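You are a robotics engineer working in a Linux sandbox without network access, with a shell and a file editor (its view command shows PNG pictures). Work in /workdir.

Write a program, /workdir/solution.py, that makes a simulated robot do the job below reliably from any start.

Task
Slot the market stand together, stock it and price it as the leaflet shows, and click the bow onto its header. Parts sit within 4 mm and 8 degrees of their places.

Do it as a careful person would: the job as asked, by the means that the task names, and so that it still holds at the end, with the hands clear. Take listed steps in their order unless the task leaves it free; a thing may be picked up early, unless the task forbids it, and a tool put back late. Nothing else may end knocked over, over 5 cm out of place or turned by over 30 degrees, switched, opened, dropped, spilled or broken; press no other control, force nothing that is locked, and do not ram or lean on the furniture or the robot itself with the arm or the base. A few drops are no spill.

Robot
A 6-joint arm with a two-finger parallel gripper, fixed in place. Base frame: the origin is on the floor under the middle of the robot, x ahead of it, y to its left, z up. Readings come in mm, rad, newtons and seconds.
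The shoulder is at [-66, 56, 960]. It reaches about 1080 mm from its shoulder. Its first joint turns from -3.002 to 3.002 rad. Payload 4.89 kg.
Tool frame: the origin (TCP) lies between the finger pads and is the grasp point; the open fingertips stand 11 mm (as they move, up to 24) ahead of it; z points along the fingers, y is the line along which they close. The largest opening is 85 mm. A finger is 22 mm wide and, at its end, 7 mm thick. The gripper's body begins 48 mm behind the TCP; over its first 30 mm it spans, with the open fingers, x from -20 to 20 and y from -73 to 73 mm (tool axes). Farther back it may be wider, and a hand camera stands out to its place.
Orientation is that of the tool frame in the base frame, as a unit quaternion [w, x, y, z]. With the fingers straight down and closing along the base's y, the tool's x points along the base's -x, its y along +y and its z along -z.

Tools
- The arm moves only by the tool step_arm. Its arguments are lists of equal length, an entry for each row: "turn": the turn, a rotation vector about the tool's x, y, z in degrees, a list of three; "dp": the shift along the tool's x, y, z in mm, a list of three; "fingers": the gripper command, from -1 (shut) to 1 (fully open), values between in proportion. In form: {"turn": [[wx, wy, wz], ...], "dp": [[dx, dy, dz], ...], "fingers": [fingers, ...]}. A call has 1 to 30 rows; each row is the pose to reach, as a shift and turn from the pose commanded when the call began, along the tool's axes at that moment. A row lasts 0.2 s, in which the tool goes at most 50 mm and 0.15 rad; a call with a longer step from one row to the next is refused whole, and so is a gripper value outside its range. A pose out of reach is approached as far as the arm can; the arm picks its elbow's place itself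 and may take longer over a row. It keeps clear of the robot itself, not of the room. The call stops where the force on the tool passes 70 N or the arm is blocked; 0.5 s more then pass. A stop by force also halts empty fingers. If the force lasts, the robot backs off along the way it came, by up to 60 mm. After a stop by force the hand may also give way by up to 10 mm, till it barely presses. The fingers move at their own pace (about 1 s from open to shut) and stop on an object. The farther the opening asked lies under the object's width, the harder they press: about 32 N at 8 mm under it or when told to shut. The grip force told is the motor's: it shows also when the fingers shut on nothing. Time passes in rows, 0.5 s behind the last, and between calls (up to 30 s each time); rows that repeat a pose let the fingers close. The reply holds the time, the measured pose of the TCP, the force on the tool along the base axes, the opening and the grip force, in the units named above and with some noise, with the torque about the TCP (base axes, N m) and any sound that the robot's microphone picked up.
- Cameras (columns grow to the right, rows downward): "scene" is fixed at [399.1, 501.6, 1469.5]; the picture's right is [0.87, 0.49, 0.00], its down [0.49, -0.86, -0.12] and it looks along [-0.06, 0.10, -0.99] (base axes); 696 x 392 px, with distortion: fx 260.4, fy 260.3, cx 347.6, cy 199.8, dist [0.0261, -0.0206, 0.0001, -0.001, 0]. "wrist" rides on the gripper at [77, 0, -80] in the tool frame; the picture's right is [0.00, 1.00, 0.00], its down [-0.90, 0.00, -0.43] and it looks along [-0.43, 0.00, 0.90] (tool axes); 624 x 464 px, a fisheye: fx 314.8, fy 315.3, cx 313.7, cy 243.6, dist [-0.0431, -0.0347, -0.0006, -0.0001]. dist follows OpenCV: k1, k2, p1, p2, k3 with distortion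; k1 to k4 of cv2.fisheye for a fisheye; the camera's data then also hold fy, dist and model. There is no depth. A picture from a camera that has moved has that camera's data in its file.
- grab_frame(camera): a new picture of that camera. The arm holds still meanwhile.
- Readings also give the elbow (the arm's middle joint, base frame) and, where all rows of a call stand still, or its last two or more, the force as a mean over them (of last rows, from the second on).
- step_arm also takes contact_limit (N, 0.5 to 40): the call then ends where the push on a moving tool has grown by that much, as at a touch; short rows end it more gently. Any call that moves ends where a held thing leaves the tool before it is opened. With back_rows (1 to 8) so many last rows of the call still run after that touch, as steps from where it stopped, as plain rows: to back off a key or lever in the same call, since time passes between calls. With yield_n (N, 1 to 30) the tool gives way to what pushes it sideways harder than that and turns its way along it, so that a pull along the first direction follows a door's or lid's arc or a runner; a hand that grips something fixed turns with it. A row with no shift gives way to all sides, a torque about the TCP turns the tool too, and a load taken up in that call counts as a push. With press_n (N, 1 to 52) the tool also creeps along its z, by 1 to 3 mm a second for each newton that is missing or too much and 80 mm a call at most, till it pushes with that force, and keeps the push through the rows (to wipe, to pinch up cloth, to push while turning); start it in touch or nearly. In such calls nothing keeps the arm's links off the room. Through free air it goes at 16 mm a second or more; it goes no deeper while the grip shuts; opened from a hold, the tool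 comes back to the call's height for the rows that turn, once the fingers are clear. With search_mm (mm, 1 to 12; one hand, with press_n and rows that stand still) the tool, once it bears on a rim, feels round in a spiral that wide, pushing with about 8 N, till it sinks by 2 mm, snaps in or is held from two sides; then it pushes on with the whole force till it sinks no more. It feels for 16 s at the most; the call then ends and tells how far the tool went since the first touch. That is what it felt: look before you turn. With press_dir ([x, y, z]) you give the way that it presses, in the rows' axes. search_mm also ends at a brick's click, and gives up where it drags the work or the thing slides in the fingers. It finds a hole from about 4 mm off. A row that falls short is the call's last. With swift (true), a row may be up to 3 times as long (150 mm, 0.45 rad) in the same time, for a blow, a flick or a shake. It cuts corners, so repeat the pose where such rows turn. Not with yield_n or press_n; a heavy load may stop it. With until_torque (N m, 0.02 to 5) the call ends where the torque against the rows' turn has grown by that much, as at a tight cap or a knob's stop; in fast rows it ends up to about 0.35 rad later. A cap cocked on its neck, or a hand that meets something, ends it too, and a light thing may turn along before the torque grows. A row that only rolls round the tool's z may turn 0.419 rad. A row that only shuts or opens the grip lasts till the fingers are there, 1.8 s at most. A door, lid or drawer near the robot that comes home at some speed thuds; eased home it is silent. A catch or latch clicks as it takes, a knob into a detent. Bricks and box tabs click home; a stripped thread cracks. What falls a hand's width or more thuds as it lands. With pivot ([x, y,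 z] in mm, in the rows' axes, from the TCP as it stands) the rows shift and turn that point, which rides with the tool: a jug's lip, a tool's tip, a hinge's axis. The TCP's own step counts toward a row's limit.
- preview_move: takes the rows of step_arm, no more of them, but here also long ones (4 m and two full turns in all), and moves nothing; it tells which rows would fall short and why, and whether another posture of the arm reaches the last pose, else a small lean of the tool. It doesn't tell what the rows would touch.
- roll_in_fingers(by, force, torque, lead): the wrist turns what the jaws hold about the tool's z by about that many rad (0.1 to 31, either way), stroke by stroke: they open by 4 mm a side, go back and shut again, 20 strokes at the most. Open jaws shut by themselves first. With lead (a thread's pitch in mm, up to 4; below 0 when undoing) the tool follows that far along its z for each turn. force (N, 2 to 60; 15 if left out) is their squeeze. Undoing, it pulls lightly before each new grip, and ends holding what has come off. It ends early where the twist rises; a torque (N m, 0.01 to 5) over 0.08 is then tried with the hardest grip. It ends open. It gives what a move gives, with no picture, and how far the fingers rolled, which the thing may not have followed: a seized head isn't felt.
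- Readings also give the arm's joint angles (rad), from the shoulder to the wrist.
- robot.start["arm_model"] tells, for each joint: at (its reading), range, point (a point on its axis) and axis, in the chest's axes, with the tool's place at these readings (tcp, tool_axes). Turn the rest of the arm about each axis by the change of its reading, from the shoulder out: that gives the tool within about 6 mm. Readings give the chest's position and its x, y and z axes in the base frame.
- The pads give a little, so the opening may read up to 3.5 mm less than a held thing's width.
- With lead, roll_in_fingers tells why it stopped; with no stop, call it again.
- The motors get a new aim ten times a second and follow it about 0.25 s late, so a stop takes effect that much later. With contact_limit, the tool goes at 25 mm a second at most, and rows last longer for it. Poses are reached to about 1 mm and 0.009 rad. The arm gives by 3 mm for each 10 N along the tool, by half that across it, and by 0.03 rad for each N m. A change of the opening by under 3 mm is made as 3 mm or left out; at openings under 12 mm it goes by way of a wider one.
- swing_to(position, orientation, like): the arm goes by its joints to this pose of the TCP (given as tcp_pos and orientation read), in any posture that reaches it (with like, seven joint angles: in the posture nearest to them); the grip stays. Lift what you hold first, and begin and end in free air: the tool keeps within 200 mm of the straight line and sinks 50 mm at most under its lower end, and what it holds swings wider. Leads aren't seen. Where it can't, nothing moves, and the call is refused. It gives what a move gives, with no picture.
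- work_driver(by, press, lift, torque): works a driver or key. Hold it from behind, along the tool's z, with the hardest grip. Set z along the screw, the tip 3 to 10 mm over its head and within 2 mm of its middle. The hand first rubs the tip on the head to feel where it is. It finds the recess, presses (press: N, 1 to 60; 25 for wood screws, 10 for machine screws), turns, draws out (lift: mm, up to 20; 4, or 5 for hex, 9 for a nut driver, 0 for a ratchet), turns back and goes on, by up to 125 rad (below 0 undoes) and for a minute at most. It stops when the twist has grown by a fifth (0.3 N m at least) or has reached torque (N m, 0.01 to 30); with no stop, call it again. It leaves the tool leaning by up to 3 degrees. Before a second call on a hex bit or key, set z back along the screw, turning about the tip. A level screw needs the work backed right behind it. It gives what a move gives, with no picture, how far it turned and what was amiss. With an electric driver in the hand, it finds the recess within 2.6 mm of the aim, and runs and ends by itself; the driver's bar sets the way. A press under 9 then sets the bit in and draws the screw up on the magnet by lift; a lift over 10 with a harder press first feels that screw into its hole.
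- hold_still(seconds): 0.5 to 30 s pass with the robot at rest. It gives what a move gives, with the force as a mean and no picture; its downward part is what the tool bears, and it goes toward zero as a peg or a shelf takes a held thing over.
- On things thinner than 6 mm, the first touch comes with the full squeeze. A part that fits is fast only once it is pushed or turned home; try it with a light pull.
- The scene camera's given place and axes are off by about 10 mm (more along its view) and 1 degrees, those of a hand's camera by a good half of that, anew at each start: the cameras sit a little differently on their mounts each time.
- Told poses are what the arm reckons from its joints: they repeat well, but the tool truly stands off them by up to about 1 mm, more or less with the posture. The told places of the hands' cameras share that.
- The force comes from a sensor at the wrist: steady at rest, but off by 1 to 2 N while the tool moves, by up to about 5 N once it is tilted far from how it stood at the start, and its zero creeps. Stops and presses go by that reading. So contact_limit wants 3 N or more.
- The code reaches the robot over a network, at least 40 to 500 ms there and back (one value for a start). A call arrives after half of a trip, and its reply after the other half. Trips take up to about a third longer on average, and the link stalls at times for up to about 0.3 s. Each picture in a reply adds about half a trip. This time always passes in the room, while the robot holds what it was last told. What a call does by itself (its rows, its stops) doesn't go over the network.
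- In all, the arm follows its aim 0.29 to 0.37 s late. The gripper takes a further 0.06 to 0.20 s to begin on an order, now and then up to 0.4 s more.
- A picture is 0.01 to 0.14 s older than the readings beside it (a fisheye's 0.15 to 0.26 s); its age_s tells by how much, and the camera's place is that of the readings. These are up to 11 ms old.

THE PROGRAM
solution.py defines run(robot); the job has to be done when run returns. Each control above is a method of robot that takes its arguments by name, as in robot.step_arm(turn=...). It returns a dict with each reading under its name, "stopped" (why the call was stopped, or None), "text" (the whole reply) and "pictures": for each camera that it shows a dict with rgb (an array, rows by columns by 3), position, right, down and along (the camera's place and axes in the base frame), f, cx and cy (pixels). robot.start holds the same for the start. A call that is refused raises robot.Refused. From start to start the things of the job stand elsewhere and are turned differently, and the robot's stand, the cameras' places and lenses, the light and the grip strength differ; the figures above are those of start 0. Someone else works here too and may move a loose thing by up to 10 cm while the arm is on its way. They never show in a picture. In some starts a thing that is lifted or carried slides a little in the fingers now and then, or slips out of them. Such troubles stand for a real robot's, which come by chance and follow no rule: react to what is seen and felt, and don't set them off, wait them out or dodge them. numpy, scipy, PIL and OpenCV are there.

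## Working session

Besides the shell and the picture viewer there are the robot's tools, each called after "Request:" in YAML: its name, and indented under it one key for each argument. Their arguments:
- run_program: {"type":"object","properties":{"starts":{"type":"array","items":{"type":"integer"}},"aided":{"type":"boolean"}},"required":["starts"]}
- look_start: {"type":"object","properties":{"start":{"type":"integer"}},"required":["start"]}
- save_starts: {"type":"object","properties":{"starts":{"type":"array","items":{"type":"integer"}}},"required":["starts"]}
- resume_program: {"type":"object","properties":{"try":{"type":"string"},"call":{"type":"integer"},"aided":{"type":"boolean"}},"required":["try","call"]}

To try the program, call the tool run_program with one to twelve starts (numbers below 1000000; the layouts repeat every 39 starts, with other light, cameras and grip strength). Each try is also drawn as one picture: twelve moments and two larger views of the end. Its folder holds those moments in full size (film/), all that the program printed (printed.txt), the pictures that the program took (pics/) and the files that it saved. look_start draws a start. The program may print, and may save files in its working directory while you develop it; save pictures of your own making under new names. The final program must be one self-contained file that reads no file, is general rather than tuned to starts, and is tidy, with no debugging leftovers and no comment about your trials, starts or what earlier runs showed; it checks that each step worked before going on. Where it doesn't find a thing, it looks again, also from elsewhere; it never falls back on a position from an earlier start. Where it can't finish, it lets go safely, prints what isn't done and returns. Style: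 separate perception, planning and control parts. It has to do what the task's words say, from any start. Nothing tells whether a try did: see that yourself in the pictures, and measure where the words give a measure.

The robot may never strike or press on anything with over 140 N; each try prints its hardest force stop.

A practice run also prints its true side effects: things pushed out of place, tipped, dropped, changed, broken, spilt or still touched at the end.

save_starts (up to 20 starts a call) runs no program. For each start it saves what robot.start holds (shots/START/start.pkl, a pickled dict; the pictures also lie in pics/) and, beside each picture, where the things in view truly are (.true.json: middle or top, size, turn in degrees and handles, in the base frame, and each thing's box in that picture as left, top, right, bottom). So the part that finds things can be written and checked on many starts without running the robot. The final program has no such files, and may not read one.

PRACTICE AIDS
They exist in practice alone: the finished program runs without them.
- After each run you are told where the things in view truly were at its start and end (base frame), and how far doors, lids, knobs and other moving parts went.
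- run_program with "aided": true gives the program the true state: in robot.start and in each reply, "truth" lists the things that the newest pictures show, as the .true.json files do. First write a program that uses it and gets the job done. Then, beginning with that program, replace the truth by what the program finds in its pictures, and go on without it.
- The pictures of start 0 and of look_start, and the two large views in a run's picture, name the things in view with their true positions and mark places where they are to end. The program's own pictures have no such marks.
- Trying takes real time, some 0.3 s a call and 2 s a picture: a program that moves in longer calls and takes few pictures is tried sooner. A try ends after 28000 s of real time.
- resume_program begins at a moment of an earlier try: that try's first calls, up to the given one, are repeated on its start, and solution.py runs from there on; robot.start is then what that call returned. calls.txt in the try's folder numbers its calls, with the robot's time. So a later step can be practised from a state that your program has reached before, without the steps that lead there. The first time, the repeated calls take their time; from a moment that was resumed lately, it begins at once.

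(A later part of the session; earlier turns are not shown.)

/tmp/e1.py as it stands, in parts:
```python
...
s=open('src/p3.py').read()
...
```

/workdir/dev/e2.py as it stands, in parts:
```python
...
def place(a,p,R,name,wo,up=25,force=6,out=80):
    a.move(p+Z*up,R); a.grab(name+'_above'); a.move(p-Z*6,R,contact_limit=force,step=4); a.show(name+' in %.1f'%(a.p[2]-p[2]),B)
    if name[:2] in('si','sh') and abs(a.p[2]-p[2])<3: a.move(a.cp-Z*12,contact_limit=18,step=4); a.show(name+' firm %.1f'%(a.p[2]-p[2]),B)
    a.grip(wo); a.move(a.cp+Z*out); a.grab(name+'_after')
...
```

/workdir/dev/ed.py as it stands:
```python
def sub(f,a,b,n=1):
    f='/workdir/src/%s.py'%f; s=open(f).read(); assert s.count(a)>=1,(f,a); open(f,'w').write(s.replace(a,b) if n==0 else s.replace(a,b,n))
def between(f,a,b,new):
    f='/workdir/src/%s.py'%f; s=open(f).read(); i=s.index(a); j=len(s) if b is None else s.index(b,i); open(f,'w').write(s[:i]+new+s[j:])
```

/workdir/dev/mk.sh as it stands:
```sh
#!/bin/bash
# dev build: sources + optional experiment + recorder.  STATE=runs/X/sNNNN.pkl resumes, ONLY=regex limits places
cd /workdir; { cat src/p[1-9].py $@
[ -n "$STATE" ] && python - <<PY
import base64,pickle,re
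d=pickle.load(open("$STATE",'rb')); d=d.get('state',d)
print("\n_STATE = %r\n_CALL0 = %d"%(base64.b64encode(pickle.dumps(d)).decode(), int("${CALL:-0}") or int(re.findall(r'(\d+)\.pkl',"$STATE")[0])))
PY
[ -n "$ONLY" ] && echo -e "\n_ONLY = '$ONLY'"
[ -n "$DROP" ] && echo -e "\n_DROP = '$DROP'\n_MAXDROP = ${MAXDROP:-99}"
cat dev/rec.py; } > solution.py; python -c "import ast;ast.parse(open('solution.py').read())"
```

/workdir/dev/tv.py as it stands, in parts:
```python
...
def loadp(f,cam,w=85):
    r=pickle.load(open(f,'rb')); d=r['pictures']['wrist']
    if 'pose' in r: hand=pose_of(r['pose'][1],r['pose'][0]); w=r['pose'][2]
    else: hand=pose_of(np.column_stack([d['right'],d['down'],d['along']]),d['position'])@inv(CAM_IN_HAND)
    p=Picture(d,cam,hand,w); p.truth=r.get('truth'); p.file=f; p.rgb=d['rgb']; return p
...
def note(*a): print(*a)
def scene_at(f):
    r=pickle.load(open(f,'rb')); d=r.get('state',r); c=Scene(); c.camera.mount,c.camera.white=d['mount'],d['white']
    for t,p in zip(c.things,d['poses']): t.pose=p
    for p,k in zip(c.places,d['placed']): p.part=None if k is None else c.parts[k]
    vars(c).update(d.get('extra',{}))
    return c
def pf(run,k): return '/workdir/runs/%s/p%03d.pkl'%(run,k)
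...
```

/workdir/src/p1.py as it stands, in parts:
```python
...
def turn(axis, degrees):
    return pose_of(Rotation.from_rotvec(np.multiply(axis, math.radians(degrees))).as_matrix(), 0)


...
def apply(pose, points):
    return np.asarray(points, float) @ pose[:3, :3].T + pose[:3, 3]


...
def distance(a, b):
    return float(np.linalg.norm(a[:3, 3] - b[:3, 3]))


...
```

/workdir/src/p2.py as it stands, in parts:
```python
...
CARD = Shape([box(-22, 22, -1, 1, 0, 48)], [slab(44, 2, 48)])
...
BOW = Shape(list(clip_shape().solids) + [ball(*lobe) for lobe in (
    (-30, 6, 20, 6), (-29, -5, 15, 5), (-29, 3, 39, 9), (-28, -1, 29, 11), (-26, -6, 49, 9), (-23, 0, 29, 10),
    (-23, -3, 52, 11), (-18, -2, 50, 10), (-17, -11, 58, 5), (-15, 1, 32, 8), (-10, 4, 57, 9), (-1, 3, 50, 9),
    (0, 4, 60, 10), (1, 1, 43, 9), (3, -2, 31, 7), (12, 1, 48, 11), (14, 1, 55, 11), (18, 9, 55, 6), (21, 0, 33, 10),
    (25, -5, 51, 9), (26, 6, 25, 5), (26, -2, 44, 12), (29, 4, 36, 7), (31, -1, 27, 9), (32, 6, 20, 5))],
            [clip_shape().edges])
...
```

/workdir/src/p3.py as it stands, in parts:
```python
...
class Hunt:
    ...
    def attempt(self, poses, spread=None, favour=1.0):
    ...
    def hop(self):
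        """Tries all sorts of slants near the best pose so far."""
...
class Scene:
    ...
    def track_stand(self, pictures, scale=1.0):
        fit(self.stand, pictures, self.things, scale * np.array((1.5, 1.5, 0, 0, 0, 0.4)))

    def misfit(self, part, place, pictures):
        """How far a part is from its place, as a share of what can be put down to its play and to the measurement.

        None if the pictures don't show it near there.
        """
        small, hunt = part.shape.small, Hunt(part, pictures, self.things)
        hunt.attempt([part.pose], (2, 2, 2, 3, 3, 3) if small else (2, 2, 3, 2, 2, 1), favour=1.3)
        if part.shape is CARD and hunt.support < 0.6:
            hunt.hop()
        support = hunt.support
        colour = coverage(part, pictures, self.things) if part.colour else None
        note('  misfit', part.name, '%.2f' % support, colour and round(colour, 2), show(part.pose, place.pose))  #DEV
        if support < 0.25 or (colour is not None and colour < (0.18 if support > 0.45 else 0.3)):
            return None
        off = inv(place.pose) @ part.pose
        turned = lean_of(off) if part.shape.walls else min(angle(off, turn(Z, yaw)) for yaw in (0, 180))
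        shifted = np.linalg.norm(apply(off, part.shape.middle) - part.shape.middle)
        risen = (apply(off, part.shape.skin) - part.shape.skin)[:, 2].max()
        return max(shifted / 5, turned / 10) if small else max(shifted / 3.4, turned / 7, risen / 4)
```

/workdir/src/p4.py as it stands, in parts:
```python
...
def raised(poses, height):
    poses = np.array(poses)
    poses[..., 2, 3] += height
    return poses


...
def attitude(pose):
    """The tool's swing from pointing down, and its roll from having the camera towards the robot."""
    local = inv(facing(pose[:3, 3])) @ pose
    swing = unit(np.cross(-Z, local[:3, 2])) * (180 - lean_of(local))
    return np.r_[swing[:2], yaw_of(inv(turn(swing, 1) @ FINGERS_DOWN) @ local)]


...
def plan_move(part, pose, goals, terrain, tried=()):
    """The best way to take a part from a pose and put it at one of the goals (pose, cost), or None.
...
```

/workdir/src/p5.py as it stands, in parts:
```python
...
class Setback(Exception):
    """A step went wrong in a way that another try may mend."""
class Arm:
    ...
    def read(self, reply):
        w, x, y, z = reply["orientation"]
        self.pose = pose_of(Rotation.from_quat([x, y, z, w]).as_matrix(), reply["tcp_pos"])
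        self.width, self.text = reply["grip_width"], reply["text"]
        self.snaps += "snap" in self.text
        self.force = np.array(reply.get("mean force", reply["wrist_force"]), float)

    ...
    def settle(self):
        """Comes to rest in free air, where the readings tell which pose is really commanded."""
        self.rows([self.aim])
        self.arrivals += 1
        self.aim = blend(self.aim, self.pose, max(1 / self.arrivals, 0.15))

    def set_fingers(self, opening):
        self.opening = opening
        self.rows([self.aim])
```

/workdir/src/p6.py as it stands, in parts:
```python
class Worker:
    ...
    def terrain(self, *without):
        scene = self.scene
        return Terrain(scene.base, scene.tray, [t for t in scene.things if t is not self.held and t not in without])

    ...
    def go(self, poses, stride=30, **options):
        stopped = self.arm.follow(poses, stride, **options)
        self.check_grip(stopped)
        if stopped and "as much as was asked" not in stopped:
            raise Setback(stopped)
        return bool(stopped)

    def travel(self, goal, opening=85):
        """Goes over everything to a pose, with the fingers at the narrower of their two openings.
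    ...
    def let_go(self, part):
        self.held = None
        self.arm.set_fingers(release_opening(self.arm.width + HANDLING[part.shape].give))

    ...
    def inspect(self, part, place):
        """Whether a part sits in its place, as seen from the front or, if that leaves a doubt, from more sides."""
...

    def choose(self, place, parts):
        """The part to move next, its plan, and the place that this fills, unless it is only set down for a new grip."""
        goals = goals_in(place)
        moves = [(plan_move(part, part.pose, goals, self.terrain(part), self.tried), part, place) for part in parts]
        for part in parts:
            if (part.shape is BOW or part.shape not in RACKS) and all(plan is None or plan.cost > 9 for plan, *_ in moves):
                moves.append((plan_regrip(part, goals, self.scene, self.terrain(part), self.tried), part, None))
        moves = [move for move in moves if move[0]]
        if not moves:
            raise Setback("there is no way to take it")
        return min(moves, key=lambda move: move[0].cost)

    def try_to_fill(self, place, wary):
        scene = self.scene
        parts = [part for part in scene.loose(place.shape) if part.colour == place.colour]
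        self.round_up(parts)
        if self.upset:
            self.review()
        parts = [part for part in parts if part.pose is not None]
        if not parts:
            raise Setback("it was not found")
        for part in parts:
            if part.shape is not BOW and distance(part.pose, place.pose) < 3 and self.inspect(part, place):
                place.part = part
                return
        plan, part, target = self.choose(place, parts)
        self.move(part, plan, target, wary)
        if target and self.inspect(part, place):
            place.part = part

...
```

```bash
cd /workdir && python - <<'E'
exec(open('/workdir/dev/ed.py').read())
sub('p3','''        hunt.attempt([part.pose], (2, 2, 2, 3, 3, 3) if small else (2, 2, 3, 2, 2, 1), favour=1.3)
        if part.shape is CARD and hunt.support < 0.6:
            hunt.hop()
''','''        if part.shape is CARD:
            hunt.attempt([place.pose @ turn(X, lean) for lean in (0, 8, -8)], (1.5, 0.6, 0.4, 5, 0.5, 2), favour=1.3)
            if hunt.support < 0.6:
                hunt.hop()
        else:
            hunt.attempt([part.pose], (2, 2, 2, 3, 3, 3) if small else (2, 2, 3, 2, 2, 1), favour=1.3)
''')
sub('p3','''        risen = (apply(off, part.shape.skin) - part.shape.skin)[:, 2].max()
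        return max(shifted / 5, turned / 10) if small else max(shifted / 3.4, turned / 7, risen / 4)
''','''        _, swayed, risen = np.abs(apply(off, part.shape.skin) - part.shape.skin).max(0)
        if small:
            return max(shifted / 5, turned / 10, swayed / 4.6 * (part.shape is CARD))
        return max(shifted / 3.4, turned / 7, risen / 4)
''')
sub('p6','''    def choose(self, place, parts):''','''    def straighten(self, card, place):
        """Stands a card that leans in its slot upright, by pinching it there."""
        plan = plan_move(card, place.pose, [(place.pose, 0)], self.terrain(card))
        if plan is None or plan.cost > 12:
            raise Setback("it leans, and there is no way to take it")
        pinch, card.pose = place.pose @ plan.grip, place.pose
        note('STRAIGHTEN', card.name, 'cost %.1f' % plan.cost, attitude(pinch).round())  #DEV
        self.travel(raised(pinch, 25), 24)
        if not self.go([pinch], 6, contact_limit=5):
            self.arm.settle()
            self.arm.set_fingers(0)
            self.let_go(card)

    def choose(self, place, parts):''')
sub('p6','''            if part.shape is not BOW and distance(part.pose, place.pose) < 3 and self.inspect(part, place):
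                place.part = part
                return
''','''            if part.shape is not BOW and distance(part.pose, place.pose) < 3:
                if part.shape is CARD:
                    self.straighten(part, place)
                if self.inspect(part, place):
                    place.part = part
                    return
''')
E
cat > dev/t38.py <<'E'
# card misfits against the true tilt / on natural runs
exec(open('/workdir/dev/tv.py').read())
import re,collections
notes=[]; note=lambda *a:notes.append(a)
for run in sys.argv[1:]:
    if run[:3] in ('042','043'):
        R=collections.defaultdict(list)
        for k in range(0,48,1+(run[:3]=='042')):
            c=scene_at(pf(run,k)); pl=next(p for p in c.places if p.name=='yellow card'); t=pl.part; t.pose=pl.pose; P=[loadp(pf(run,k),c.camera)]
            c.track_stand(P); r=c.misfit(t,pl,P); R[next(x for x in P[0].truth if x['name']=='yellow price card').get('tilt',0)].append(r and round(float(r),2))
        for k in sorted(R): print(run,k,R[k])
        continue
    L=open('runs/%s/log.txt'%run).read().split('\n'); rev=False;o=''
    for i,l in enumerate(L):
        if l.startswith('   pic'): k=int(l.split()[1])
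        rev=l.startswith('final') or rev and not l.startswith('FILL')
        m=re.match(r'  misfit (\w+ card) (\d\.\d+)',l)
        if m:
            c=scene_at(pf(run,k)); t=next(t for t in c.parts if t.name==m[1]); pl=next(p for p in c.places if p.name==m[1]); P=[loadp(pf(run,j),c.camera) for j in range(k-2*rev,k+1)]
            c.track_stand(P,1+rev); r=c.misfit(t,pl,P)
            o+=' %s%s %s(%s)'%('R'*rev,m[1][0],r and round(float(r),1),notes[-1][2][1:])
    print(run,o,flush=True)
E
python dev/t38.py 042_start4365 043_start4365 $(cd runs; ls -d 040_*)
```

```text
042_start4365 0 [0.21, 0.12, 0.11, 0.06, 0.13, 0.17, 0.09, 0.16]
042_start4365 2 [0.35, 0.37]
042_start4365 3 [0.51, 0.55]
042_start4365 4 [0.74]
042_start4365 5 [0.88, 0.84]
042_start4365 8 [1.27, 1.32, 1.28, 1.3, 1.29]
042_start4365 10 [1.63, 1.63, 1.68, 1.57]
043_start4365 0 [0.14, 0.08, 0.08, 0.1, 0.15, 0.09, 0.1, 0.14, 1.0, 0.14, 0.08, 0.05, 0.12, 0.05, 0.16, 0.08, 0.05, 0.03, 0.05, 0.09, 0.09, 0.12, 0.1, 0.1, 0.11, 0.1, 0.11, 0.14, 0.16, 0.18, 0.18, 0.15, 0.16, 0.17, 0.15, 0.15, 0.18, 0.16, 0.17, 0.17, 0.17]
043_start4365 1 [0.08]
043_start4365 4 [0.67]
043_start4365 8 [1.28]
043_start4365 10 [1.62, 1.66, 1.65, 1.64]
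040_start3917  y 1.7(.85) g 0.1(.88) b 0.2(.76) Ry 1.8(.63) Rg 0.2(.58) Rb 0.4(.66) Ry 1.8(.66) Rg 0.2(.60) Rb 0.4(.69)
040_start3957  y 0.1(.84) g 0.1(.83) b 0.1(.64) Ry 0.2(.50) Rg 0.2(.61) Rb 0.4(.68)
040_start3999  y 0.4(.88) g 0.1(.89) b 1.2(.85) Ry 0.3(.61) Rg 0.2(.63) Rb 1.2(.64)
040_start4040  y 0.1(.79) g 1.5(.84) b 0.2(.77) Ry 0.0(.46) Rg 1.5(.57) Rb 0.4(.67)
040_start4080  y 0.0(.83) g 1.2(.69) b 0.1(.78) Ry 0.1(.59) Rg 1.1(.66) Rb 0.4(.70)
040_start4126  y 0.5(.72) b 0.0(.58) Ry 0.6(.38) Rb 0.3(.66) Ry 0.6(.37) Rb 0.4(.64)
040_start4166  y 0.1(.83) g 0.1(.68) b 0.2(.61) Ry 0.1(.52) Rg 0.2(.59) Rb 0.3(.77)
040_start4206  y 0.5(.88) g 1.6(.80) b 0.8(.75) Ry 0.4(.57) Rg 1.7(.61) Rb 0.7(.71)
040_start4247  y 0.1(.83) g 1.6(.75) b 0.1(.72) Ry 0.1(.58) Rg 1.7(.64) Rb 0.4(.68)
040_start4288  y 0.1(.86) g 0.6(.72) b 0.1(.73) Ry 0.1(.66) Rg 0.7(.66) Rb 0.3(.70)
040_start4291  y 1.7(.85) g 0.2(.83) b 0.8(.68) Ry 1.7(.70) Rg 0.2(.64) Rb 0.4(.69)
040_start4365  y 1.6(.74) g 1.7(.78) b 1.7(.77) Ry 1.6(.53) Rg 1.7(.64) Rb 1.5(.71)
```

```bash
cd /workdir && sed -i "s/round(float(r),1),notes\[-1\]\[2\]\[1:\])/round(float(r),1),notes[-1][2][1:]+(' '+notes[-1][4] if r and r>1 and os.environ.get('V') else ''))/" dev/t38.py && V=1 python dev/t38.py 040_start4040 040_start4365 | sed -E 's/ +/ /g'; grep -n "misfit green card" -B1 runs/040_start4040/log.txt | cut -c1-100; sed -n 1,30p dev/crop.py
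```

```text
040_start4040 y 0.1(.79) g 1.5(.84 [-8.14 -0.83 6.07] [-0.66 15.1 0.86]) b 0.2(.77) Ry 0.0(.46) Rg 1.5(.57 [-8.83 -1.05 6.83] [-0.79 15.37 -0.43]) Rb 0.4(.67)
040_start4365 y 1.6(.74 [-0.45 0.49 0.08] [ 9.39 -0.01 0.11]) g 1.7(.78 [-11.73 -1.11 6.74] [-0.79 17.34 -0.47]) b 1.7(.77 [0.46 0.47 0.11] [9.49 0.02 0.45]) Ry 1.6(.53 [-0.82 0.24 0.2 ] [8.87 0.07 0.51]) Rg 1.7(.64 [-11.67 -1.77 7.16] [-2.02 17.01 -1.3 ]) Rb 1.5(.71 [ 0.23 -0.42 -0.03] [ 7.36 0. -0.8 ])
489-   pic 129 call 774 t 1123.1
490:  misfit green card 0.34 0.75 [0.7 0.3 1.5] [-1.2  3.  -1.1]
--
575-  misfit yellow card 0.46 0.59 [-0.1  0.1  1. ] [0.3 0.3 0.5]
576:  misfit green card 0.42 0.86 [-5.1  1.6  4.1] [ 1.   9.1 -2.5]
exec(open('/workdir/dev/tv.py').read())
# crop.py run:k:name[:j] ... : crops round a thing in picture k, with its outline from the state of picture j (default k+1 unless held)
ims=[]; R=int(os.environ.get('R',65)); W=int(os.environ.get('W',300))
for a in sys.argv[1:]:
    run,k,name,*j=a.split(':'); k=int(k); c=scene_at(pf(run,int(j[0]) if j else k)); p=loadp(pf(run,k),c.camera)
    t=min([t for t in c.things if name in t.name and t.pose is not None],key=lambda t:np.linalg.norm(t.middle-p.hand[:3,3]))
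    q=p.project(t.middle); r=int(R*p.focal[0]/np.linalg.norm(t.middle-p.pose[:3,3])); s=W/2/r
    im=draw(p,c.things,[t],s); H,Wd=im.shape[:2]; x,y=Wd-q[0]*s,H-q[1]*s
    im=cv2.getRectSubPix(np.ascontiguousarray(im),(W,W),(float(x),float(y))); cv2.putText(im,str(k),(5,20),0,.7,(255,255,0),2); ims.append(im)
n=int(os.environ.get('C',4))
while len(ims)%n and len(ims)>n: ims.append(0*ims[0])
cv2.imwrite('view/m.png',np.vstack([np.hstack(ims[i:i+n]) for i in range(0,len(ims),n)]))
```

```bash
cd /workdir && cp -r src src_bak_044 && dev/mk.sh && python -c "print([s%39 for s in (5101,5126,5148,5189,5229,5269,5309,5349,5389,5429,5469,5509)])" && cat dev/sum.py && df -h /workdir | tail -1
```

```text
[31, 17, 0, 2, 3, 4, 5, 6, 7, 8, 9, 10]
import sys,re,os
# one line per move that was not plain; ALL=1 prints all
for run in sys.argv[1:]:
    print('==',run); o=''; L=[]; rev=False
    for l in open('/workdir/runs/%s/log.txt'%run):
        l=l.rstrip(); s=l.strip(); s2=re.sub(r'\s+',' ',s).replace('[ ','[')
        if s.startswith('MOVE'): rev=False; L.append(o); o=re.sub(r'(\.\d)\d+',r'\1',s2[5:]).replace('cost ','c').replace('.]',']').replace('. ',' ')
        elif s.startswith('gripped'): o+=' g'+s2.split(' [')[0].split()[-1]
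        elif s.startswith('in hand'):
            v=[float(x) for x in re.findall(r'-?\d+\.\d*',s2)]
            if max(abs(v[1]),abs(v[3]))>3 or abs(v[5])>5 or v[0]<.3 or 'bow' in o[:4]: o+=' H%.2f(%.0f,%.0f,%.0f)'%(v[0],v[1],v[3],v[5])
        elif s.startswith('seat'): o+=' |'+s.split()[3]
        elif s.startswith('wiggle'): o+=' w'+s.split()[1]
        elif s.startswith('firm'): o+=' f'+s.split()[1]
        elif s.startswith('final'): rev=True
        elif s.startswith('FILL'): rev=False
        elif s.startswith('misfit'):
            m=re.sub(r'^misfit \D+','',s2).replace('None ',''); v=[float(x) for x in re.findall(r'-?\d+\.\d*',m)]
            bad=v[0]<.3 or sum(x*x for x in v[-6:-3])**.5>2.5 or max(map(abs,v[-3:-1]))>4
            if bad: o+=(' R:'+s2.split()[1]+s2.split()[2] if rev else '')+' M'+m
        elif re.search('hardest|stops so',s): pass
        elif 'leant' in s: o+=' LEANT'*('LEANT' not in o)
        elif s.startswith('!!') and 'snap' in s: o+=' snap'
        elif s.startswith('!!'): L.append(o); o='   '+s2[3:100]
        elif re.match(r'DROP|PULL|Traceback|SET|File|\w*Error',s): L.append(o); o='   '+s2[:130]
    L.append(o)
    n=0
    for o in L:
        if o and (os.environ.get('ALL') or not re.match(r'^[a-z ]+ c\d\.\d \[[^]]*\] -?[\d.]+ [\d.]+ \[[^]]*\] g[\d.]+ \|[-\d.]+( w[-\d.]+)* f[-\d.]+$',o)):
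            n+=1
            if n<int(os.environ.get('MAX',16)): print(o[:260])
/dev/vda        252G   12G   71G  14% /
```

Request:
run_program:
  starts: [5101,5126,5148,5189,5229,5269,5309,5349,5389,5429,5469,5509]

```text
start 5101: the program ran to its end; ended at 1684 s after 1124 calls; force stops 0; side effects: none; picture: runs/044_start5101/film.png
truly, at the start (base frame, mm): plywood stand base middle [510.0, 676.0, 769.0], turned -46.0 degrees; stepped side middle [638.0, 559.0, 884.0], turned -45.0 degrees; stepped side middle [663.0, 533.0, 884.0], turned -45.0 degrees; pink header board middle [849.0, 590.0, 799.0], turned -45.0 degrees; teal name strip middle [828.0, 569.0, 781.0], turned -45.0 degrees; white stand shelf middle [203.0, 842.0, 783.0], turned 134.0 degrees; pink bath fizzer middle [713.0, 422.0, 790.0], turned -45.0 degrees; blue bath fizzer middle [757.0, 378.0, 790.0], turned -45.0 degrees; yellow bath fizzer middle [669.0, 465.0, 790.0], turned -45.0 degrees; yellow price card middle [667.0, 389.0, 792.0], turned -45.0 degrees; white stand shelf middle [297.0, 891.0, 783.0], turned -46.0 degrees; green votive candle middle [803.0, 425.0, 793.0], turned -45.0 degrees; orange votive candle middle [715.0, 512.0, 793.0], turned -45.0 degrees; purple votive candle middle [759.0, 468.0, 793.0], turned -45.0 degrees; green price card middle [707.0, 349.0, 792.0], turned -45.0 degrees; white stand shelf middle [358.0, 950.0, 783.0], turned -46.0 degrees
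truly, at the end (base frame, mm): plywood stand base middle [484.0, 649.0, 769.0], turned -46.0 degrees; stepped side middle [561.0, 568.0, 883.0], turned -46.0 degrees; stepped side middle [407.0, 731.0, 883.0], turned -46.0 degrees; pink header board middle [559.0, 721.0, 992.0], turned -46.0 degrees; teal name strip middle [409.0, 578.0, 794.0], turned -46.0 degrees; white stand shelf middle [438.0, 605.0, 815.0], turned -46.0 degrees; pink bath fizzer middle [385.0, 662.0, 835.0], turned 14.0 degrees; blue bath fizzer middle [420.0, 624.0, 835.0], turned 14.0 degrees; yellow bath fizzer middle [457.0, 586.0, 835.0], turned 14.0 degrees; yellow price card middle [487.0, 543.0, 836.0], turned -46.0 degrees; white stand shelf middle [483.0, 649.0, 850.0], turned -46.0 degrees; green votive candle middle [430.0, 705.0, 872.0], turned -45.0 degrees; orange votive candle middle [466.0, 667.0, 872.0], turned -48.0 degrees; purple votive candle middle [502.0, 629.0, 872.0], turned -47.0 degrees; green price card middle [532.0, 587.0, 871.0], turned -46.0 degrees; white stand shelf middle [528.0, 691.0, 885.0], turned -46.0 degrees
calls 1124 pics 206 cpu 169 time 1683.4

start 5126: the program ran to its end; ended at 16754 s after 11732 calls; force stops 0; side effects: stand fizzer pink on the floor; hang tag was pushed out of place; hang tag was pushed out of place; hang tag was pushed out of place; backing was pushed out of place; picture: runs/044_start5126/film.png
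truly, at the start (base frame, mm): plywood stand base middle [401.0, 526.0, 769.0], turned -43.0 degrees; stepped side middle [522.0, 387.0, 884.0], turned -47.0 degrees; stepped side middle [547.0, 361.0, 884.0], turned -47.0 degrees; pink header board middle [734.0, 411.0, 799.0], turned -47.0 degrees; teal name strip middle [713.0, 391.0, 781.0], turned -47.0 degrees; white stand shelf middle [122.0, 681.0, 783.0], turned -45.0 degrees; pink bath fizzer middle [593.0, 247.0, 790.0], turned -47.0 degrees; blue bath fizzer middle [636.0, 202.0, 790.0], turned -47.0 degrees; yellow bath fizzer middle [551.0, 292.0, 790.0], turned -47.0 degrees; yellow price card middle [546.0, 216.0, 792.0], turned -47.0 degrees; white stand shelf middle [182.0, 741.0, 783.0], turned -45.0 degrees; green votive candle middle [684.0, 248.0, 793.0], turned -47.0 degrees; orange votive candle middle [598.0, 338.0, 793.0], turned -47.0 degrees; purple votive candle middle [641.0, 293.0, 793.0], turned -47.0 degrees; green price card middle [585.0, 175.0, 792.0], turned -47.0 degrees; white stand shelf middle [243.0, 801.0, 783.0], turned -45.0 degrees
truly, at the end (base frame, mm): plywood stand base middle [240.0, 643.0, 769.0], turned -45.0 degrees; stepped side middle [115.0, 838.0, 781.0], turned 131.0 degrees; stepped side middle [262.0, 675.0, 781.0], turned 137.0 degrees; pink header board middle [475.0, 701.0, 871.0], turned 45.0 degrees; teal name strip middle [169.0, 604.0, 786.0], turned -48.0 degrees; white stand shelf middle [263.0, 747.0, 792.0], turned -43.0 degrees; pink bath fizzer middle [-71.0, 342.0, 22.0], turned 98.0 degrees; blue bath fizzer middle [592.0, 240.0, 790.0], turned -52.0 degrees; yellow bath fizzer middle [523.0, 332.0, 790.0], turned -50.0 degrees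; yellow price card middle [500.0, 259.0, 792.0], turned -52.0 degrees; white stand shelf middle [277.0, 811.0, 792.0], turned -43.0 degrees; green votive candle middle [644.0, 279.0, 793.0], turned -51.0 degrees; orange votive candle middle [565.0, 377.0, 793.0], turned -51.0 degrees; purple votive candle middle [601.0, 328.0, 793.0], turned -50.0 degrees; green price card middle [535.0, 215.0, 792.0], turned -52.0 degrees; white stand shelf middle [288.0, 868.0, 767.0], turned -45.0 degrees
Not done: left side, as it does not sit right.
Not done: right side, as it does not sit right.
Not done: name strip, as there is no way to take it.
Not done: front shelf, as it is not where it was seen.
Not done: middle shelf, as the fingers met something.
Not done: back shelf, as the fingers did not get it.
Not done: pink fizzer, as it does not go into its place.
Not done: blue fizzer, as it is not where it was seen.
Not done: yellow fizzer, as it does not go into its place.
Not done: green candle, as it does not go into its place.
Not done: orange candle, as it does not go into its place.
Not done: purple candle, as it does not go into its place.
Not done: blue lotion, as it does not go into its place.
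Not done: pink lotion, as it does not go into its place.
Not done: green lotion, as it does not go into its place.
Not done: yellow card, as it was not found.
Not done: green card, as it does not go into its place.
Not done: blue card, as it does not go into its place.
Not done: header, as it was not found.
Not done: bow, as what it rests on is missing.
calls 11732 pics 1684 cpu 4317 time 16753.9

start 5148: the program ran to its end; ended at 1624 s after 987 calls; force stops 0; side effects: none; picture: runs/044_start5148/film.png
truly, at the start (base frame, mm): plywood stand base middle [506.0, 628.0, 769.0], turned -48.0 degrees; stepped side middle [628.0, 498.0, 884.0], turned -45.0 degrees; stepped side middle [654.0, 473.0, 884.0], turned -45.0 degrees; pink header board middle [839.0, 528.0, 799.0], turned -45.0 degrees; teal name strip middle [819.0, 508.0, 781.0], turned -45.0 degrees; white stand shelf middle [225.0, 781.0, 783.0], turned -45.0 degrees; pink bath fizzer middle [703.0, 361.0, 790.0], turned -45.0 degrees; blue bath fizzer middle [747.0, 317.0, 790.0], turned -45.0 degrees; yellow bath fizzer middle [659.0, 404.0, 790.0], turned -45.0 degrees; yellow price card middle [656.0, 328.0, 792.0], turned -45.0 degrees; white stand shelf middle [285.0, 841.0, 783.0], turned -45.0 degrees; green votive candle middle [793.0, 363.0, 793.0], turned -45.0 degrees; orange votive candle middle [706.0, 451.0, 793.0], turned -45.0 degrees; purple votive candle middle [750.0, 407.0, 793.0], turned -45.0 degrees; green price card middle [697.0, 288.0, 792.0], turned -45.0 degrees; white stand shelf middle [345.0, 901.0, 783.0], turned -45.0 degrees
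truly, at the end (base frame, mm): plywood stand base middle [478.0, 603.0, 769.0], turned -48.0 degrees; stepped side middle [402.0, 685.0, 883.0], turned -48.0 degrees; stepped side middle [553.0, 520.0, 883.0], turned -48.0 degrees; pink header board middle [554.0, 672.0, 992.0], turned -48.0 degrees; teal name strip middle [401.0, 533.0, 794.0], turned -48.0 degrees; white stand shelf middle [430.0, 559.0, 815.0], turned -48.0 degrees; pink bath fizzer middle [378.0, 617.0, 835.0], turned 15.0 degrees; blue bath fizzer middle [413.0, 578.0, 835.0], turned 12.0 degrees; yellow bath fizzer middle [447.0, 539.0, 835.0], turned 12.0 degrees; yellow price card middle [477.0, 496.0, 836.0], turned -48.0 degrees; white stand shelf middle [476.0, 601.0, 850.0], turned -48.0 degrees; green votive candle middle [423.0, 659.0, 872.0], turned -47.0 degrees; orange votive candle middle [457.0, 620.0, 872.0], turned -47.0 degrees; purple votive candle middle [493.0, 581.0, 872.0], turned -50.0 degrees; green price card middle [523.0, 537.0, 871.0], turned -47.0 degrees; white stand shelf middle [522.0, 643.0, 885.0], turned -48.0 degrees
calls 987 pics 183 cpu 124 time 1623.3

start 5189: the program ran to its end; ended at 1237 s after 769 calls; force stops 0; side effects: none; picture: runs/044_start5189/film.png
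truly, at the start (base frame, mm): plywood stand base middle [315.0, 663.0, 769.0], turned -39.0 degrees; stepped side middle [455.0, 516.0, 884.0], turned -39.0 degrees; stepped side middle [483.0, 493.0, 884.0], turned -39.0 degrees; pink header board middle [662.0, 567.0, 799.0], turned -39.0 degrees; teal name strip middle [643.0, 544.0, 781.0], turned -39.0 degrees; white stand shelf middle [52.0, 822.0, 783.0], turned -45.0 degrees; pink bath fizzer middle [543.0, 387.0, 790.0], turned -39.0 degrees; blue bath fizzer middle [590.0, 347.0, 790.0], turned -39.0 degrees; yellow bath fizzer middle [495.0, 426.0, 790.0], turned -39.0 degrees; yellow price card middle [500.0, 350.0, 792.0], turned -39.0 degrees; white stand shelf middle [112.0, 882.0, 783.0], turned -45.0 degrees; green votive candle middle [632.0, 398.0, 793.0], turned -39.0 degrees; orange votive candle middle [536.0, 477.0, 793.0], turned -39.0 degrees; purple votive candle middle [584.0, 438.0, 793.0], turned -39.0 degrees; green price card middle [544.0, 314.0, 792.0], turned -39.0 degrees; white stand shelf middle [172.0, 943.0, 783.0], turned -45.0 degrees
truly, at the end (base frame, mm): plywood stand base middle [315.0, 663.0, 769.0], turned -39.0 degrees; stepped side middle [402.0, 592.0, 883.0], turned -39.0 degrees; stepped side middle [228.0, 733.0, 883.0], turned -39.0 degrees; pink header board middle [381.0, 744.0, 992.0], turned -39.0 degrees; teal name strip middle [249.0, 581.0, 794.0], turned -39.0 degrees; white stand shelf middle [275.0, 614.0, 815.0], turned -39.0 degrees; pink bath fizzer middle [215.0, 663.0, 835.0], turned 22.0 degrees; blue bath fizzer middle [256.0, 630.0, 835.0], turned 82.0 degrees; yellow bath fizzer middle [297.0, 597.0, 835.0], turned 21.0 degrees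; yellow price card middle [332.0, 559.0, 836.0], turned -39.0 degrees; white stand shelf middle [314.0, 661.0, 850.0], turned -39.0 degrees; green votive candle middle [253.0, 709.0, 872.0], turned -36.0 degrees; orange votive candle middle [294.0, 677.0, 872.0], turned -40.0 degrees; purple votive candle middle [333.0, 646.0, 872.0], turned -39.0 degrees; green price card middle [370.0, 606.0, 871.0], turned -39.0 degrees; white stand shelf middle [352.0, 710.0, 885.0], turned -39.0 degrees
calls 769 pics 132 cpu 91 time 1237.0

start 5229: the program ran to its end; ended at 1577 s after 1093 calls; force stops 0; side effects: none; picture: runs/044_start5229/film.png
truly, at the start (base frame, mm): plywood stand base middle [444.0, 542.0, 769.0], turned -40.0 degrees; stepped side middle [559.0, 402.0, 884.0], turned -44.0 degrees; stepped side middle [585.0, 377.0, 884.0], turned -44.0 degrees; pink header board middle [770.0, 434.0, 799.0], turned -44.0 degrees; teal name strip middle [750.0, 413.0, 781.0], turned -44.0 degrees; white stand shelf middle [158.0, 708.0, 783.0], turned -49.0 degrees; pink bath fizzer middle [635.0, 265.0, 790.0], turned -44.0 degrees; blue bath fizzer middle [680.0, 222.0, 790.0], turned -44.0 degrees; yellow bath fizzer middle [591.0, 308.0, 790.0], turned -44.0 degrees; yellow price card middle [589.0, 232.0, 792.0], turned -44.0 degrees; white stand shelf middle [187.0, 789.0, 783.0], turned -47.0 degrees; green votive candle middle [726.0, 269.0, 793.0], turned -44.0 degrees; orange votive candle middle [637.0, 356.0, 793.0], turned -44.0 degrees; purple votive candle middle [682.0, 312.0, 793.0], turned -44.0 degrees; green price card middle [630.0, 192.0, 792.0], turned -44.0 degrees; white stand shelf middle [250.0, 847.0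, 783.0], turned -47.0 degrees
truly, at the end (base frame, mm): plywood stand base middle [446.0, 539.0, 769.0], turned -39.0 degrees; stepped side middle [358.0, 609.0, 883.0], turned -39.0 degrees; stepped side middle [532.0, 469.0, 883.0], turned -39.0 degrees; pink header board middle [510.0, 619.0, 992.0], turned -39.0 degrees; teal name strip middle [380.0, 458.0, 794.0], turned -39.0 degrees; white stand shelf middle [483.0, 586.0, 885.0], turned -39.0 degrees; pink bath fizzer middle [344.0, 539.0, 835.0], turned 21.0 degrees; blue bath fizzer middle [386.0, 507.0, 835.0], turned 21.0 degrees; yellow bath fizzer middle [426.0, 473.0, 835.0], turned 20.0 degrees; yellow price card middle [462.0, 435.0, 836.0], turned -39.0 degrees; white stand shelf middle [444.0, 537.0, 850.0], turned -39.0 degrees; green votive candle middle [382.0, 586.0, 872.0], turned -39.0 degrees; orange votive candle middle [423.0, 554.0, 872.0], turned -39.0 degrees; purple votive candle middle [464.0, 521.0, 872.0], turned -35.0 degrees; green price card middle [501.0, 484.0, 871.0], turned -39.0 degrees; white stand shelf middle [406.0, 490.0, 815.0], turned -39.0 degrees
calls 1093 pics 198 cpu 139 time 1576.8

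start 5269: the program ran to its end; ended at 1225 s after 834 calls; force stops 0; side effects: none; picture: runs/044_start5269/film.png
truly, at the start (base frame, mm): plywood stand base middle [272.0, 629.0, 769.0], turned -46.0 degrees; stepped side middle [416.0, 498.0, 884.0], turned -45.0 degrees; stepped side middle [442.0, 473.0, 884.0], turned -45.0 degrees; pink header board middle [627.0, 528.0, 799.0], turned -45.0 degrees; teal name strip middle [607.0, 508.0, 781.0], turned -45.0 degrees; white stand shelf middle [2.0, 790.0, 783.0], turned -43.0 degrees; pink bath fizzer middle [491.0, 361.0, 790.0], turned -45.0 degrees; blue bath fizzer middle [535.0, 317.0, 790.0], turned -45.0 degrees; yellow bath fizzer middle [447.0, 404.0, 790.0], turned -45.0 degrees; yellow price card middle [444.0, 328.0, 792.0], turned -45.0 degrees; white stand shelf middle [60.0, 851.0, 783.0], turned -43.0 degrees; green votive candle middle [581.0, 363.0, 793.0], turned -45.0 degrees; orange votive candle middle [494.0, 451.0, 793.0], turned -45.0 degrees; purple votive candle middle [537.0, 407.0, 793.0], turned -45.0 degrees; green price card middle [485.0, 288.0, 792.0], turned -45.0 degrees; white stand shelf middle [119.0, 913.0, 783.0], turned -43.0 degrees
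truly, at the end (base frame, mm): plywood stand base middle [272.0, 629.0, 769.0], turned -46.0 degrees; stepped side middle [351.0, 548.0, 883.0], turned -46.0 degrees; stepped side middle [193.0, 708.0, 883.0], turned -46.0 degrees; pink header board middle [346.0, 701.0, 992.0], turned -45.0 degrees; teal name strip middle [197.0, 556.0, 794.0], turned -46.0 degrees; white stand shelf middle [226.0, 584.0, 815.0], turned -45.0 degrees; pink bath fizzer middle [171.0, 638.0, 835.0], turned 15.0 degrees; blue bath fizzer middle [208.0, 602.0, 835.0], turned 14.0 degrees; yellow bath fizzer middle [244.0, 565.0, 835.0], turned -15.0 degrees; yellow price card middle [275.0, 522.0, 836.0], turned -45.0 degrees; white stand shelf middle [270.0, 627.0, 850.0], turned -45.0 degrees; green votive candle middle [215.0, 682.0, 872.0], turned -46.0 degrees; orange votive candle middle [252.0, 645.0, 872.0], turned -46.0 degrees; purple votive candle middle [288.0, 607.0, 872.0], turned -49.0 degrees; green price card middle [319.0, 565.0, 871.0], turned -45.0 degrees; white stand shelf middle [315.0, 670.0, 885.0], turned -45.0 degrees
calls 834 pics 139 cpu 84 time 1224.5

start 5309: the program ran to its end; ended at 1166 s after 798 calls; force stops 0; side effects: none; picture: runs/044_start5309/film.png
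truly, at the start (base frame, mm): plywood stand base middle [365.0, 700.0, 769.0], turned -45.0 degrees; stepped side middle [493.0, 549.0, 884.0], turned -40.0 degrees; stepped side middle [520.0, 526.0, 884.0], turned -40.0 degrees; pink header board middle [701.0, 596.0, 799.0], turned -40.0 degrees; teal name strip middle [682.0, 574.0, 781.0], turned -40.0 degrees; white stand shelf middle [65.0, 861.0, 783.0], turned -46.0 degrees; pink bath fizzer middle [578.0, 418.0, 790.0], turned -40.0 degrees; blue bath fizzer middle [626.0, 378.0, 790.0], turned -40.0 degrees; yellow bath fizzer middle [531.0, 458.0, 790.0], turned -40.0 degrees; yellow price card middle [535.0, 382.0, 792.0], turned -40.0 degrees; white stand shelf middle [126.0, 921.0, 783.0], turned -46.0 degrees; green votive candle middle [668.0, 428.0, 793.0], turned -40.0 degrees; orange votive candle middle [574.0, 509.0, 793.0], turned -40.0 degrees; purple votive candle middle [621.0, 468.0, 793.0], turned -40.0 degrees; green price card middle [578.0, 345.0, 792.0], turned -40.0 degrees; white stand shelf middle [187.0, 980.0, 783.0], turned -46.0 degrees
truly, at the end (base frame, mm): plywood stand base middle [365.0, 700.0, 769.0], turned -45.0 degrees; stepped side middle [444.0, 621.0, 883.0], turned -44.0 degrees; stepped side middle [285.0, 778.0, 883.0], turned -44.0 degrees; pink header board middle [437.0, 774.0, 992.0], turned -44.0 degrees; teal name strip middle [292.0, 625.0, 794.0], turned -44.0 degrees; white stand shelf middle [320.0, 655.0, 815.0], turned -44.0 degrees; pink bath fizzer middle [264.0, 710.0, 835.0], turned 16.0 degrees; blue bath fizzer middle [301.0, 674.0, 835.0], turned -134.0 degrees; yellow bath fizzer middle [339.0, 636.0, 835.0], turned 16.0 degrees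; yellow price card middle [370.0, 594.0, 836.0], turned -44.0 degrees; white stand shelf middle [363.0, 698.0, 850.0], turned -44.0 degrees; green votive candle middle [306.0, 752.0, 872.0], turned -43.0 degrees; orange votive candle middle [343.0, 716.0, 872.0], turned -44.0 degrees; purple votive candle middle [382.0, 679.0, 872.0], turned -46.0 degrees; green price card middle [413.0, 638.0, 871.0], turned -45.0 degrees; white stand shelf middle [406.0, 742.0, 885.0], turned -44.0 degrees
calls 798 pics 136 cpu 83 time 1165.8

start 5349: the program ran to its end; ended at 1808 s after 1049 calls; force stops 0; side effects: none; picture: runs/044_start5349/film.png
truly, at the start (base frame, mm): plywood stand base middle [332.0, 672.0, 769.0], turned -45.0 degrees; stepped side middle [467.0, 530.0, 884.0], turned -47.0 degrees; stepped side middle [491.0, 503.0, 884.0], turned -47.0 degrees; pink header board middle [679.0, 552.0, 799.0], turned -47.0 degrees; teal name strip middle [657.0, 532.0, 781.0], turned -47.0 degrees; white stand shelf middle [18.0, 842.0, 783.0], turned -48.0 degrees; pink bath fizzer middle [536.0, 390.0, 790.0], turned -47.0 degrees; blue bath fizzer middle [578.0, 344.0, 790.0], turned -47.0 degrees; yellow bath fizzer middle [494.0, 435.0, 790.0], turned -47.0 degrees; yellow price card middle [489.0, 359.0, 792.0], turned -47.0 degrees; white stand shelf middle [81.0, 899.0, 783.0], turned -48.0 degrees; green votive candle middle [627.0, 389.0, 793.0], turned -47.0 degrees; orange votive candle middle [542.0, 480.0, 793.0], turned -47.0 degrees; purple votive candle middle [585.0, 435.0, 793.0], turned -47.0 degrees; green price card middle [527.0, 317.0, 792.0], turned -47.0 degrees; white stand shelf middle [145.0, 955.0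, 783.0], turned -48.0 degrees
truly, at the end (base frame, mm): plywood stand base middle [332.0, 672.0, 769.0], turned -45.0 degrees; stepped side middle [412.0, 593.0, 883.0], turned -45.0 degrees; stepped side middle [253.0, 751.0, 883.0], turned -45.0 degrees; pink header board middle [406.0, 745.0, 992.0], turned -45.0 degrees; teal name strip middle [258.0, 599.0, 794.0], turned -45.0 degrees; white stand shelf middle [288.0, 627.0, 815.0], turned -45.0 degrees; pink bath fizzer middle [527.0, 423.0, 790.0], turned -64.0 degrees; blue bath fizzer middle [269.0, 646.0, 835.0], turned -134.0 degrees; yellow bath fizzer middle [307.0, 608.0, 835.0], turned 49.0 degrees; yellow price card middle [337.0, 566.0, 836.0], turned -45.0 degrees; white stand shelf middle [331.0, 670.0, 850.0], turned -45.0 degrees; green votive candle middle [276.0, 724.0, 872.0], turned -44.0 degrees; orange votive candle middle [313.0, 688.0, 872.0], turned -47.0 degrees; purple votive candle middle [350.0, 651.0, 872.0], turned -46.0 degrees; green price card middle [382.0, 610.0, 871.0], turned -44.0 degrees; white stand shelf middle [374.0, 715.0, 885.0], turned -45.0 degrees
Not done: pink lotion, as it was not found.
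calls 1049 pics 205 cpu 130 time 1807.6

start 5389: the program ran to its end; ended at 1033 s after 679 calls; force stops 0; side effects: none; picture: runs/044_start5389/film.png
truly, at the start (base frame, mm): plywood stand base middle [314.0, 671.0, 769.0], turned -43.0 degrees; stepped side middle [441.0, 516.0, 884.0], turned -42.0 degrees; stepped side middle [467.0, 492.0, 884.0], turned -42.0 degrees; pink header board middle [650.0, 556.0, 799.0], turned -42.0 degrees; teal name strip middle [631.0, 535.0, 781.0], turned -42.0 degrees; white stand shelf middle [25.0, 838.0, 783.0], turned -43.0 degrees; pink bath fizzer middle [521.0, 382.0, 790.0], turned -42.0 degrees; blue bath fizzer middle [567.0, 341.0, 790.0], turned -42.0 degrees; yellow bath fizzer middle [476.0, 424.0, 790.0], turned -42.0 degrees; yellow price card middle [476.0, 348.0, 792.0], turned -42.0 degrees; white stand shelf middle [83.0, 900.0, 783.0], turned -43.0 degrees; green votive candle middle [612.0, 389.0, 793.0], turned -42.0 degrees; orange votive candle middle [520.0, 473.0, 793.0], turned -42.0 degrees; purple votive candle middle [566.0, 431.0, 793.0], turned -42.0 degrees; green price card middle [519.0, 310.0, 792.0], turned -42.0 degrees; white stand shelf middle [140.0, 963.0, 783.0], turned -43.0 degrees
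truly, at the end (base frame, mm): plywood stand base middle [314.0, 671.0, 769.0], turned -43.0 degrees; stepped side middle [232.0, 747.0, 883.0], turned -43.0 degrees; stepped side middle [396.0, 594.0, 883.0], turned -43.0 degrees; pink header board middle [385.0, 746.0, 992.0], turned -43.0 degrees; teal name strip middle [243.0, 594.0, 794.0], turned -43.0 degrees; white stand shelf middle [270.0, 624.0, 815.0], turned -43.0 degrees; pink bath fizzer middle [213.0, 677.0, 835.0], turned 17.0 degrees; blue bath fizzer middle [250.0, 642.0, 835.0], turned -132.0 degrees; yellow bath fizzer middle [290.0, 606.0, 835.0], turned 18.0 degrees; yellow price card middle [322.0, 565.0, 836.0], turned -43.0 degrees; white stand shelf middle [313.0, 669.0, 850.0], turned -43.0 degrees; green votive candle middle [256.0, 723.0, 872.0], turned -43.0 degrees; orange votive candle middle [293.0, 686.0, 872.0], turned -45.0 degrees; purple votive candle middle [332.0, 650.0, 872.0], turned -44.0 degrees; green price card middle [364.0, 611.0, 871.0], turned -43.0 degrees; white stand shelf middle [354.0, 714.0, 885.0], turned -43.0 degrees
calls 679 pics 117 cpu 68 time 1032.2

start 5429: the program ran to its end; ended at 1011 s after 695 calls; force stops 0; side effects: none; picture: runs/044_start5429/film.png
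truly, at the start (base frame, mm): plywood stand base middle [465.0, 653.0, 769.0], turned -43.0 degrees; stepped side middle [601.0, 532.0, 884.0], turned -46.0 degrees; stepped side middle [626.0, 506.0, 884.0], turned -46.0 degrees; pink header board middle [812.0, 558.0, 799.0], turned -46.0 degrees; teal name strip middle [791.0, 538.0, 781.0], turned -46.0 degrees; white stand shelf middle [183.0, 819.0, 783.0], turned -48.0 degrees; pink bath fizzer middle [673.0, 393.0, 790.0], turned -46.0 degrees; blue bath fizzer middle [716.0, 348.0, 790.0], turned -46.0 degrees; yellow bath fizzer middle [630.0, 437.0, 790.0], turned -46.0 degrees; yellow price card middle [626.0, 361.0, 792.0], turned -46.0 degrees; white stand shelf middle [245.0, 877.0, 783.0], turned -48.0 degrees; green votive candle middle [763.0, 394.0, 793.0], turned -46.0 degrees; orange votive candle middle [677.0, 483.0, 793.0], turned -46.0 degrees; purple votive candle middle [720.0, 439.0, 793.0], turned -46.0 degrees; green price card middle [665.0, 320.0, 792.0], turned -46.0 degrees; white stand shelf middle [308.0, 934.0, 783.0], turned -48.0 degrees
truly, at the end (base frame, mm): plywood stand base middle [441.0, 627.0, 769.0], turned -43.0 degrees; stepped side middle [522.0, 550.0, 883.0], turned -43.0 degrees; stepped side middle [358.0, 703.0, 883.0], turned -43.0 degrees; pink header board middle [511.0, 702.0, 992.0], turned -43.0 degrees; teal name strip middle [369.0, 551.0, 794.0], turned -43.0 degrees; white stand shelf middle [396.0, 579.0, 815.0], turned -43.0 degrees; pink bath fizzer middle [339.0, 633.0, 835.0], turned 18.0 degrees; blue bath fizzer middle [378.0, 597.0, 835.0], turned -73.0 degrees; yellow bath fizzer middle [416.0, 561.0, 835.0], turned 18.0 degrees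; yellow price card middle [448.0, 520.0, 836.0], turned -43.0 degrees; white stand shelf middle [439.0, 625.0, 850.0], turned -43.0 degrees; green votive candle middle [382.0, 677.0, 872.0], turned -42.0 degrees; orange votive candle middle [419.0, 642.0, 872.0], turned -43.0 degrees; purple votive candle middle [457.0, 607.0, 872.0], turned -43.0 degrees; green price card middle [489.0, 566.0, 871.0], turned -43.0 degrees; white stand shelf middle [481.0, 670.0, 885.0], turned -43.0 degrees
calls 695 pics 119 cpu 65 time 1011.3

start 5469: the program ran to its end; ended at 1142 s after 675 calls; force stops 0; side effects: none; picture: runs/044_start5469/film.png
truly, at the start (base frame, mm): plywood stand base middle [290.0, 683.0, 769.0], turned -46.0 degrees; stepped side middle [420.0, 554.0, 884.0], turned -42.0 degrees; stepped side middle [446.0, 530.0, 884.0], turned -42.0 degrees; pink header board middle [629.0, 595.0, 799.0], turned -42.0 degrees; teal name strip middle [609.0, 573.0, 781.0], turned -42.0 degrees; white stand shelf middle [23.0, 844.0, 783.0], turned -43.0 degrees; pink bath fizzer middle [501.0, 420.0, 790.0], turned -42.0 degrees; blue bath fizzer middle [547.0, 379.0, 790.0], turned -42.0 degrees; yellow bath fizzer middle [455.0, 462.0, 790.0], turned -42.0 degrees; yellow price card middle [456.0, 386.0, 792.0], turned -42.0 degrees; green votive candle middle [591.0, 428.0, 793.0], turned -42.0 degrees; orange votive candle middle [499.0, 511.0, 793.0], turned -42.0 degrees; purple votive candle middle [545.0, 469.0, 793.0], turned -42.0 degrees; green price card middle [499.0, 347.0, 792.0], turned -42.0 degrees; blue mini lotion middle [543.0, 560.0, 804.0], turned -42.0 degrees; pink mini lotion middle [590.0, 518.0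, 804.0], turned -42.0 degrees
truly, at the end (base frame, mm): plywood stand base middle [290.0, 683.0, 769.0], turned -46.0 degrees; stepped side middle [367.0, 603.0, 883.0], turned -46.0 degrees; stepped side middle [210.0, 763.0, 883.0], turned -46.0 degrees; pink header board middle [363.0, 756.0, 992.0], turned -46.0 degrees; teal name strip middle [215.0, 609.0, 794.0], turned -46.0 degrees; white stand shelf middle [287.0, 682.0, 850.0], turned -46.0 degrees; pink bath fizzer middle [188.0, 694.0, 835.0], turned 15.0 degrees; blue bath fizzer middle [224.0, 658.0, 835.0], turned -134.0 degrees; yellow bath fizzer middle [262.0, 620.0, 835.0], turned -16.0 degrees; yellow price card middle [291.0, 577.0, 836.0], turned -46.0 degrees; white stand shelf middle [332.0, 725.0, 885.0], turned -46.0 degrees; green votive candle middle [233.0, 738.0, 872.0], turned -45.0 degrees; orange votive candle middle [269.0, 700.0, 872.0], turned -46.0 degrees; purple votive candle middle [305.0, 663.0, 872.0], turned -45.0 degrees; green price card middle [335.0, 620.0, 871.0], turned -46.0 degrees; white stand shelf middle [243.0, 639.0, 815.0], turned -46.0 degrees
calls 675 pics 118 cpu 102 time 1141.7

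start 5509: the program ran to its end; ended at 1257 s after 797 calls; force stops 0; side effects: none; picture: runs/044_start5509/film.png
truly, at the start (base frame, mm): plywood stand base middle [492.0, 622.0, 769.0], turned -47.0 degrees; stepped side middle [628.0, 498.0, 884.0], turned -45.0 degrees; stepped side middle [654.0, 473.0, 884.0], turned -45.0 degrees; pink header board middle [839.0, 529.0, 799.0], turned -45.0 degrees; teal name strip middle [819.0, 508.0, 781.0], turned -45.0 degrees; white stand shelf middle [190.0, 808.0, 783.0], turned -40.0 degrees; pink bath fizzer middle [703.0, 361.0, 790.0], turned -45.0 degrees; blue bath fizzer middle [747.0, 317.0, 790.0], turned -45.0 degrees; yellow bath fizzer middle [659.0, 405.0, 790.0], turned -45.0 degrees; yellow price card middle [656.0, 329.0, 792.0], turned -45.0 degrees; white stand shelf middle [245.0, 873.0, 783.0], turned -40.0 degrees; green votive candle middle [793.0, 364.0, 793.0], turned -45.0 degrees; orange votive candle middle [706.0, 451.0, 793.0], turned -45.0 degrees; purple votive candle middle [754.0, 414.0, 793.0], turned 54.0 degrees; green price card middle [697.0, 288.0, 792.0], turned -45.0 degrees; white stand shelf middle [300.0, 938.0, 783.0], turned -40.0 degrees
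truly, at the end (base frame, mm): plywood stand base middle [480.0, 611.0, 769.0], turned -47.0 degrees; stepped side middle [555.0, 528.0, 883.0], turned -47.0 degrees; stepped side middle [403.0, 692.0, 883.0], turned -47.0 degrees; pink header board middle [556.0, 680.0, 992.0], turned -47.0 degrees; teal name strip middle [403.0, 540.0, 794.0], turned -47.0 degrees; white stand shelf middle [432.0, 566.0, 815.0], turned -47.0 degrees; pink bath fizzer middle [378.0, 623.0, 835.0], turned 14.0 degrees; blue bath fizzer middle [414.0, 586.0, 835.0], turned 12.0 degrees; yellow bath fizzer middle [450.0, 547.0, 835.0], turned 12.0 degrees; yellow price card middle [480.0, 503.0, 836.0], turned -47.0 degrees; white stand shelf middle [477.0, 609.0, 850.0], turned -47.0 degrees; green votive candle middle [424.0, 666.0, 872.0], turned -47.0 degrees; orange votive candle middle [460.0, 627.0, 872.0], turned -48.0 degrees; purple votive candle middle [495.0, 589.0, 872.0], turned 52.0 degrees; green price card middle [525.0, 546.0, 871.0], turned -47.0 degrees; white stand shelf middle [523.0, 650.0, 885.0], turned -47.0 degrees
calls 797 pics 143 cpu 96 time 1256.7
```

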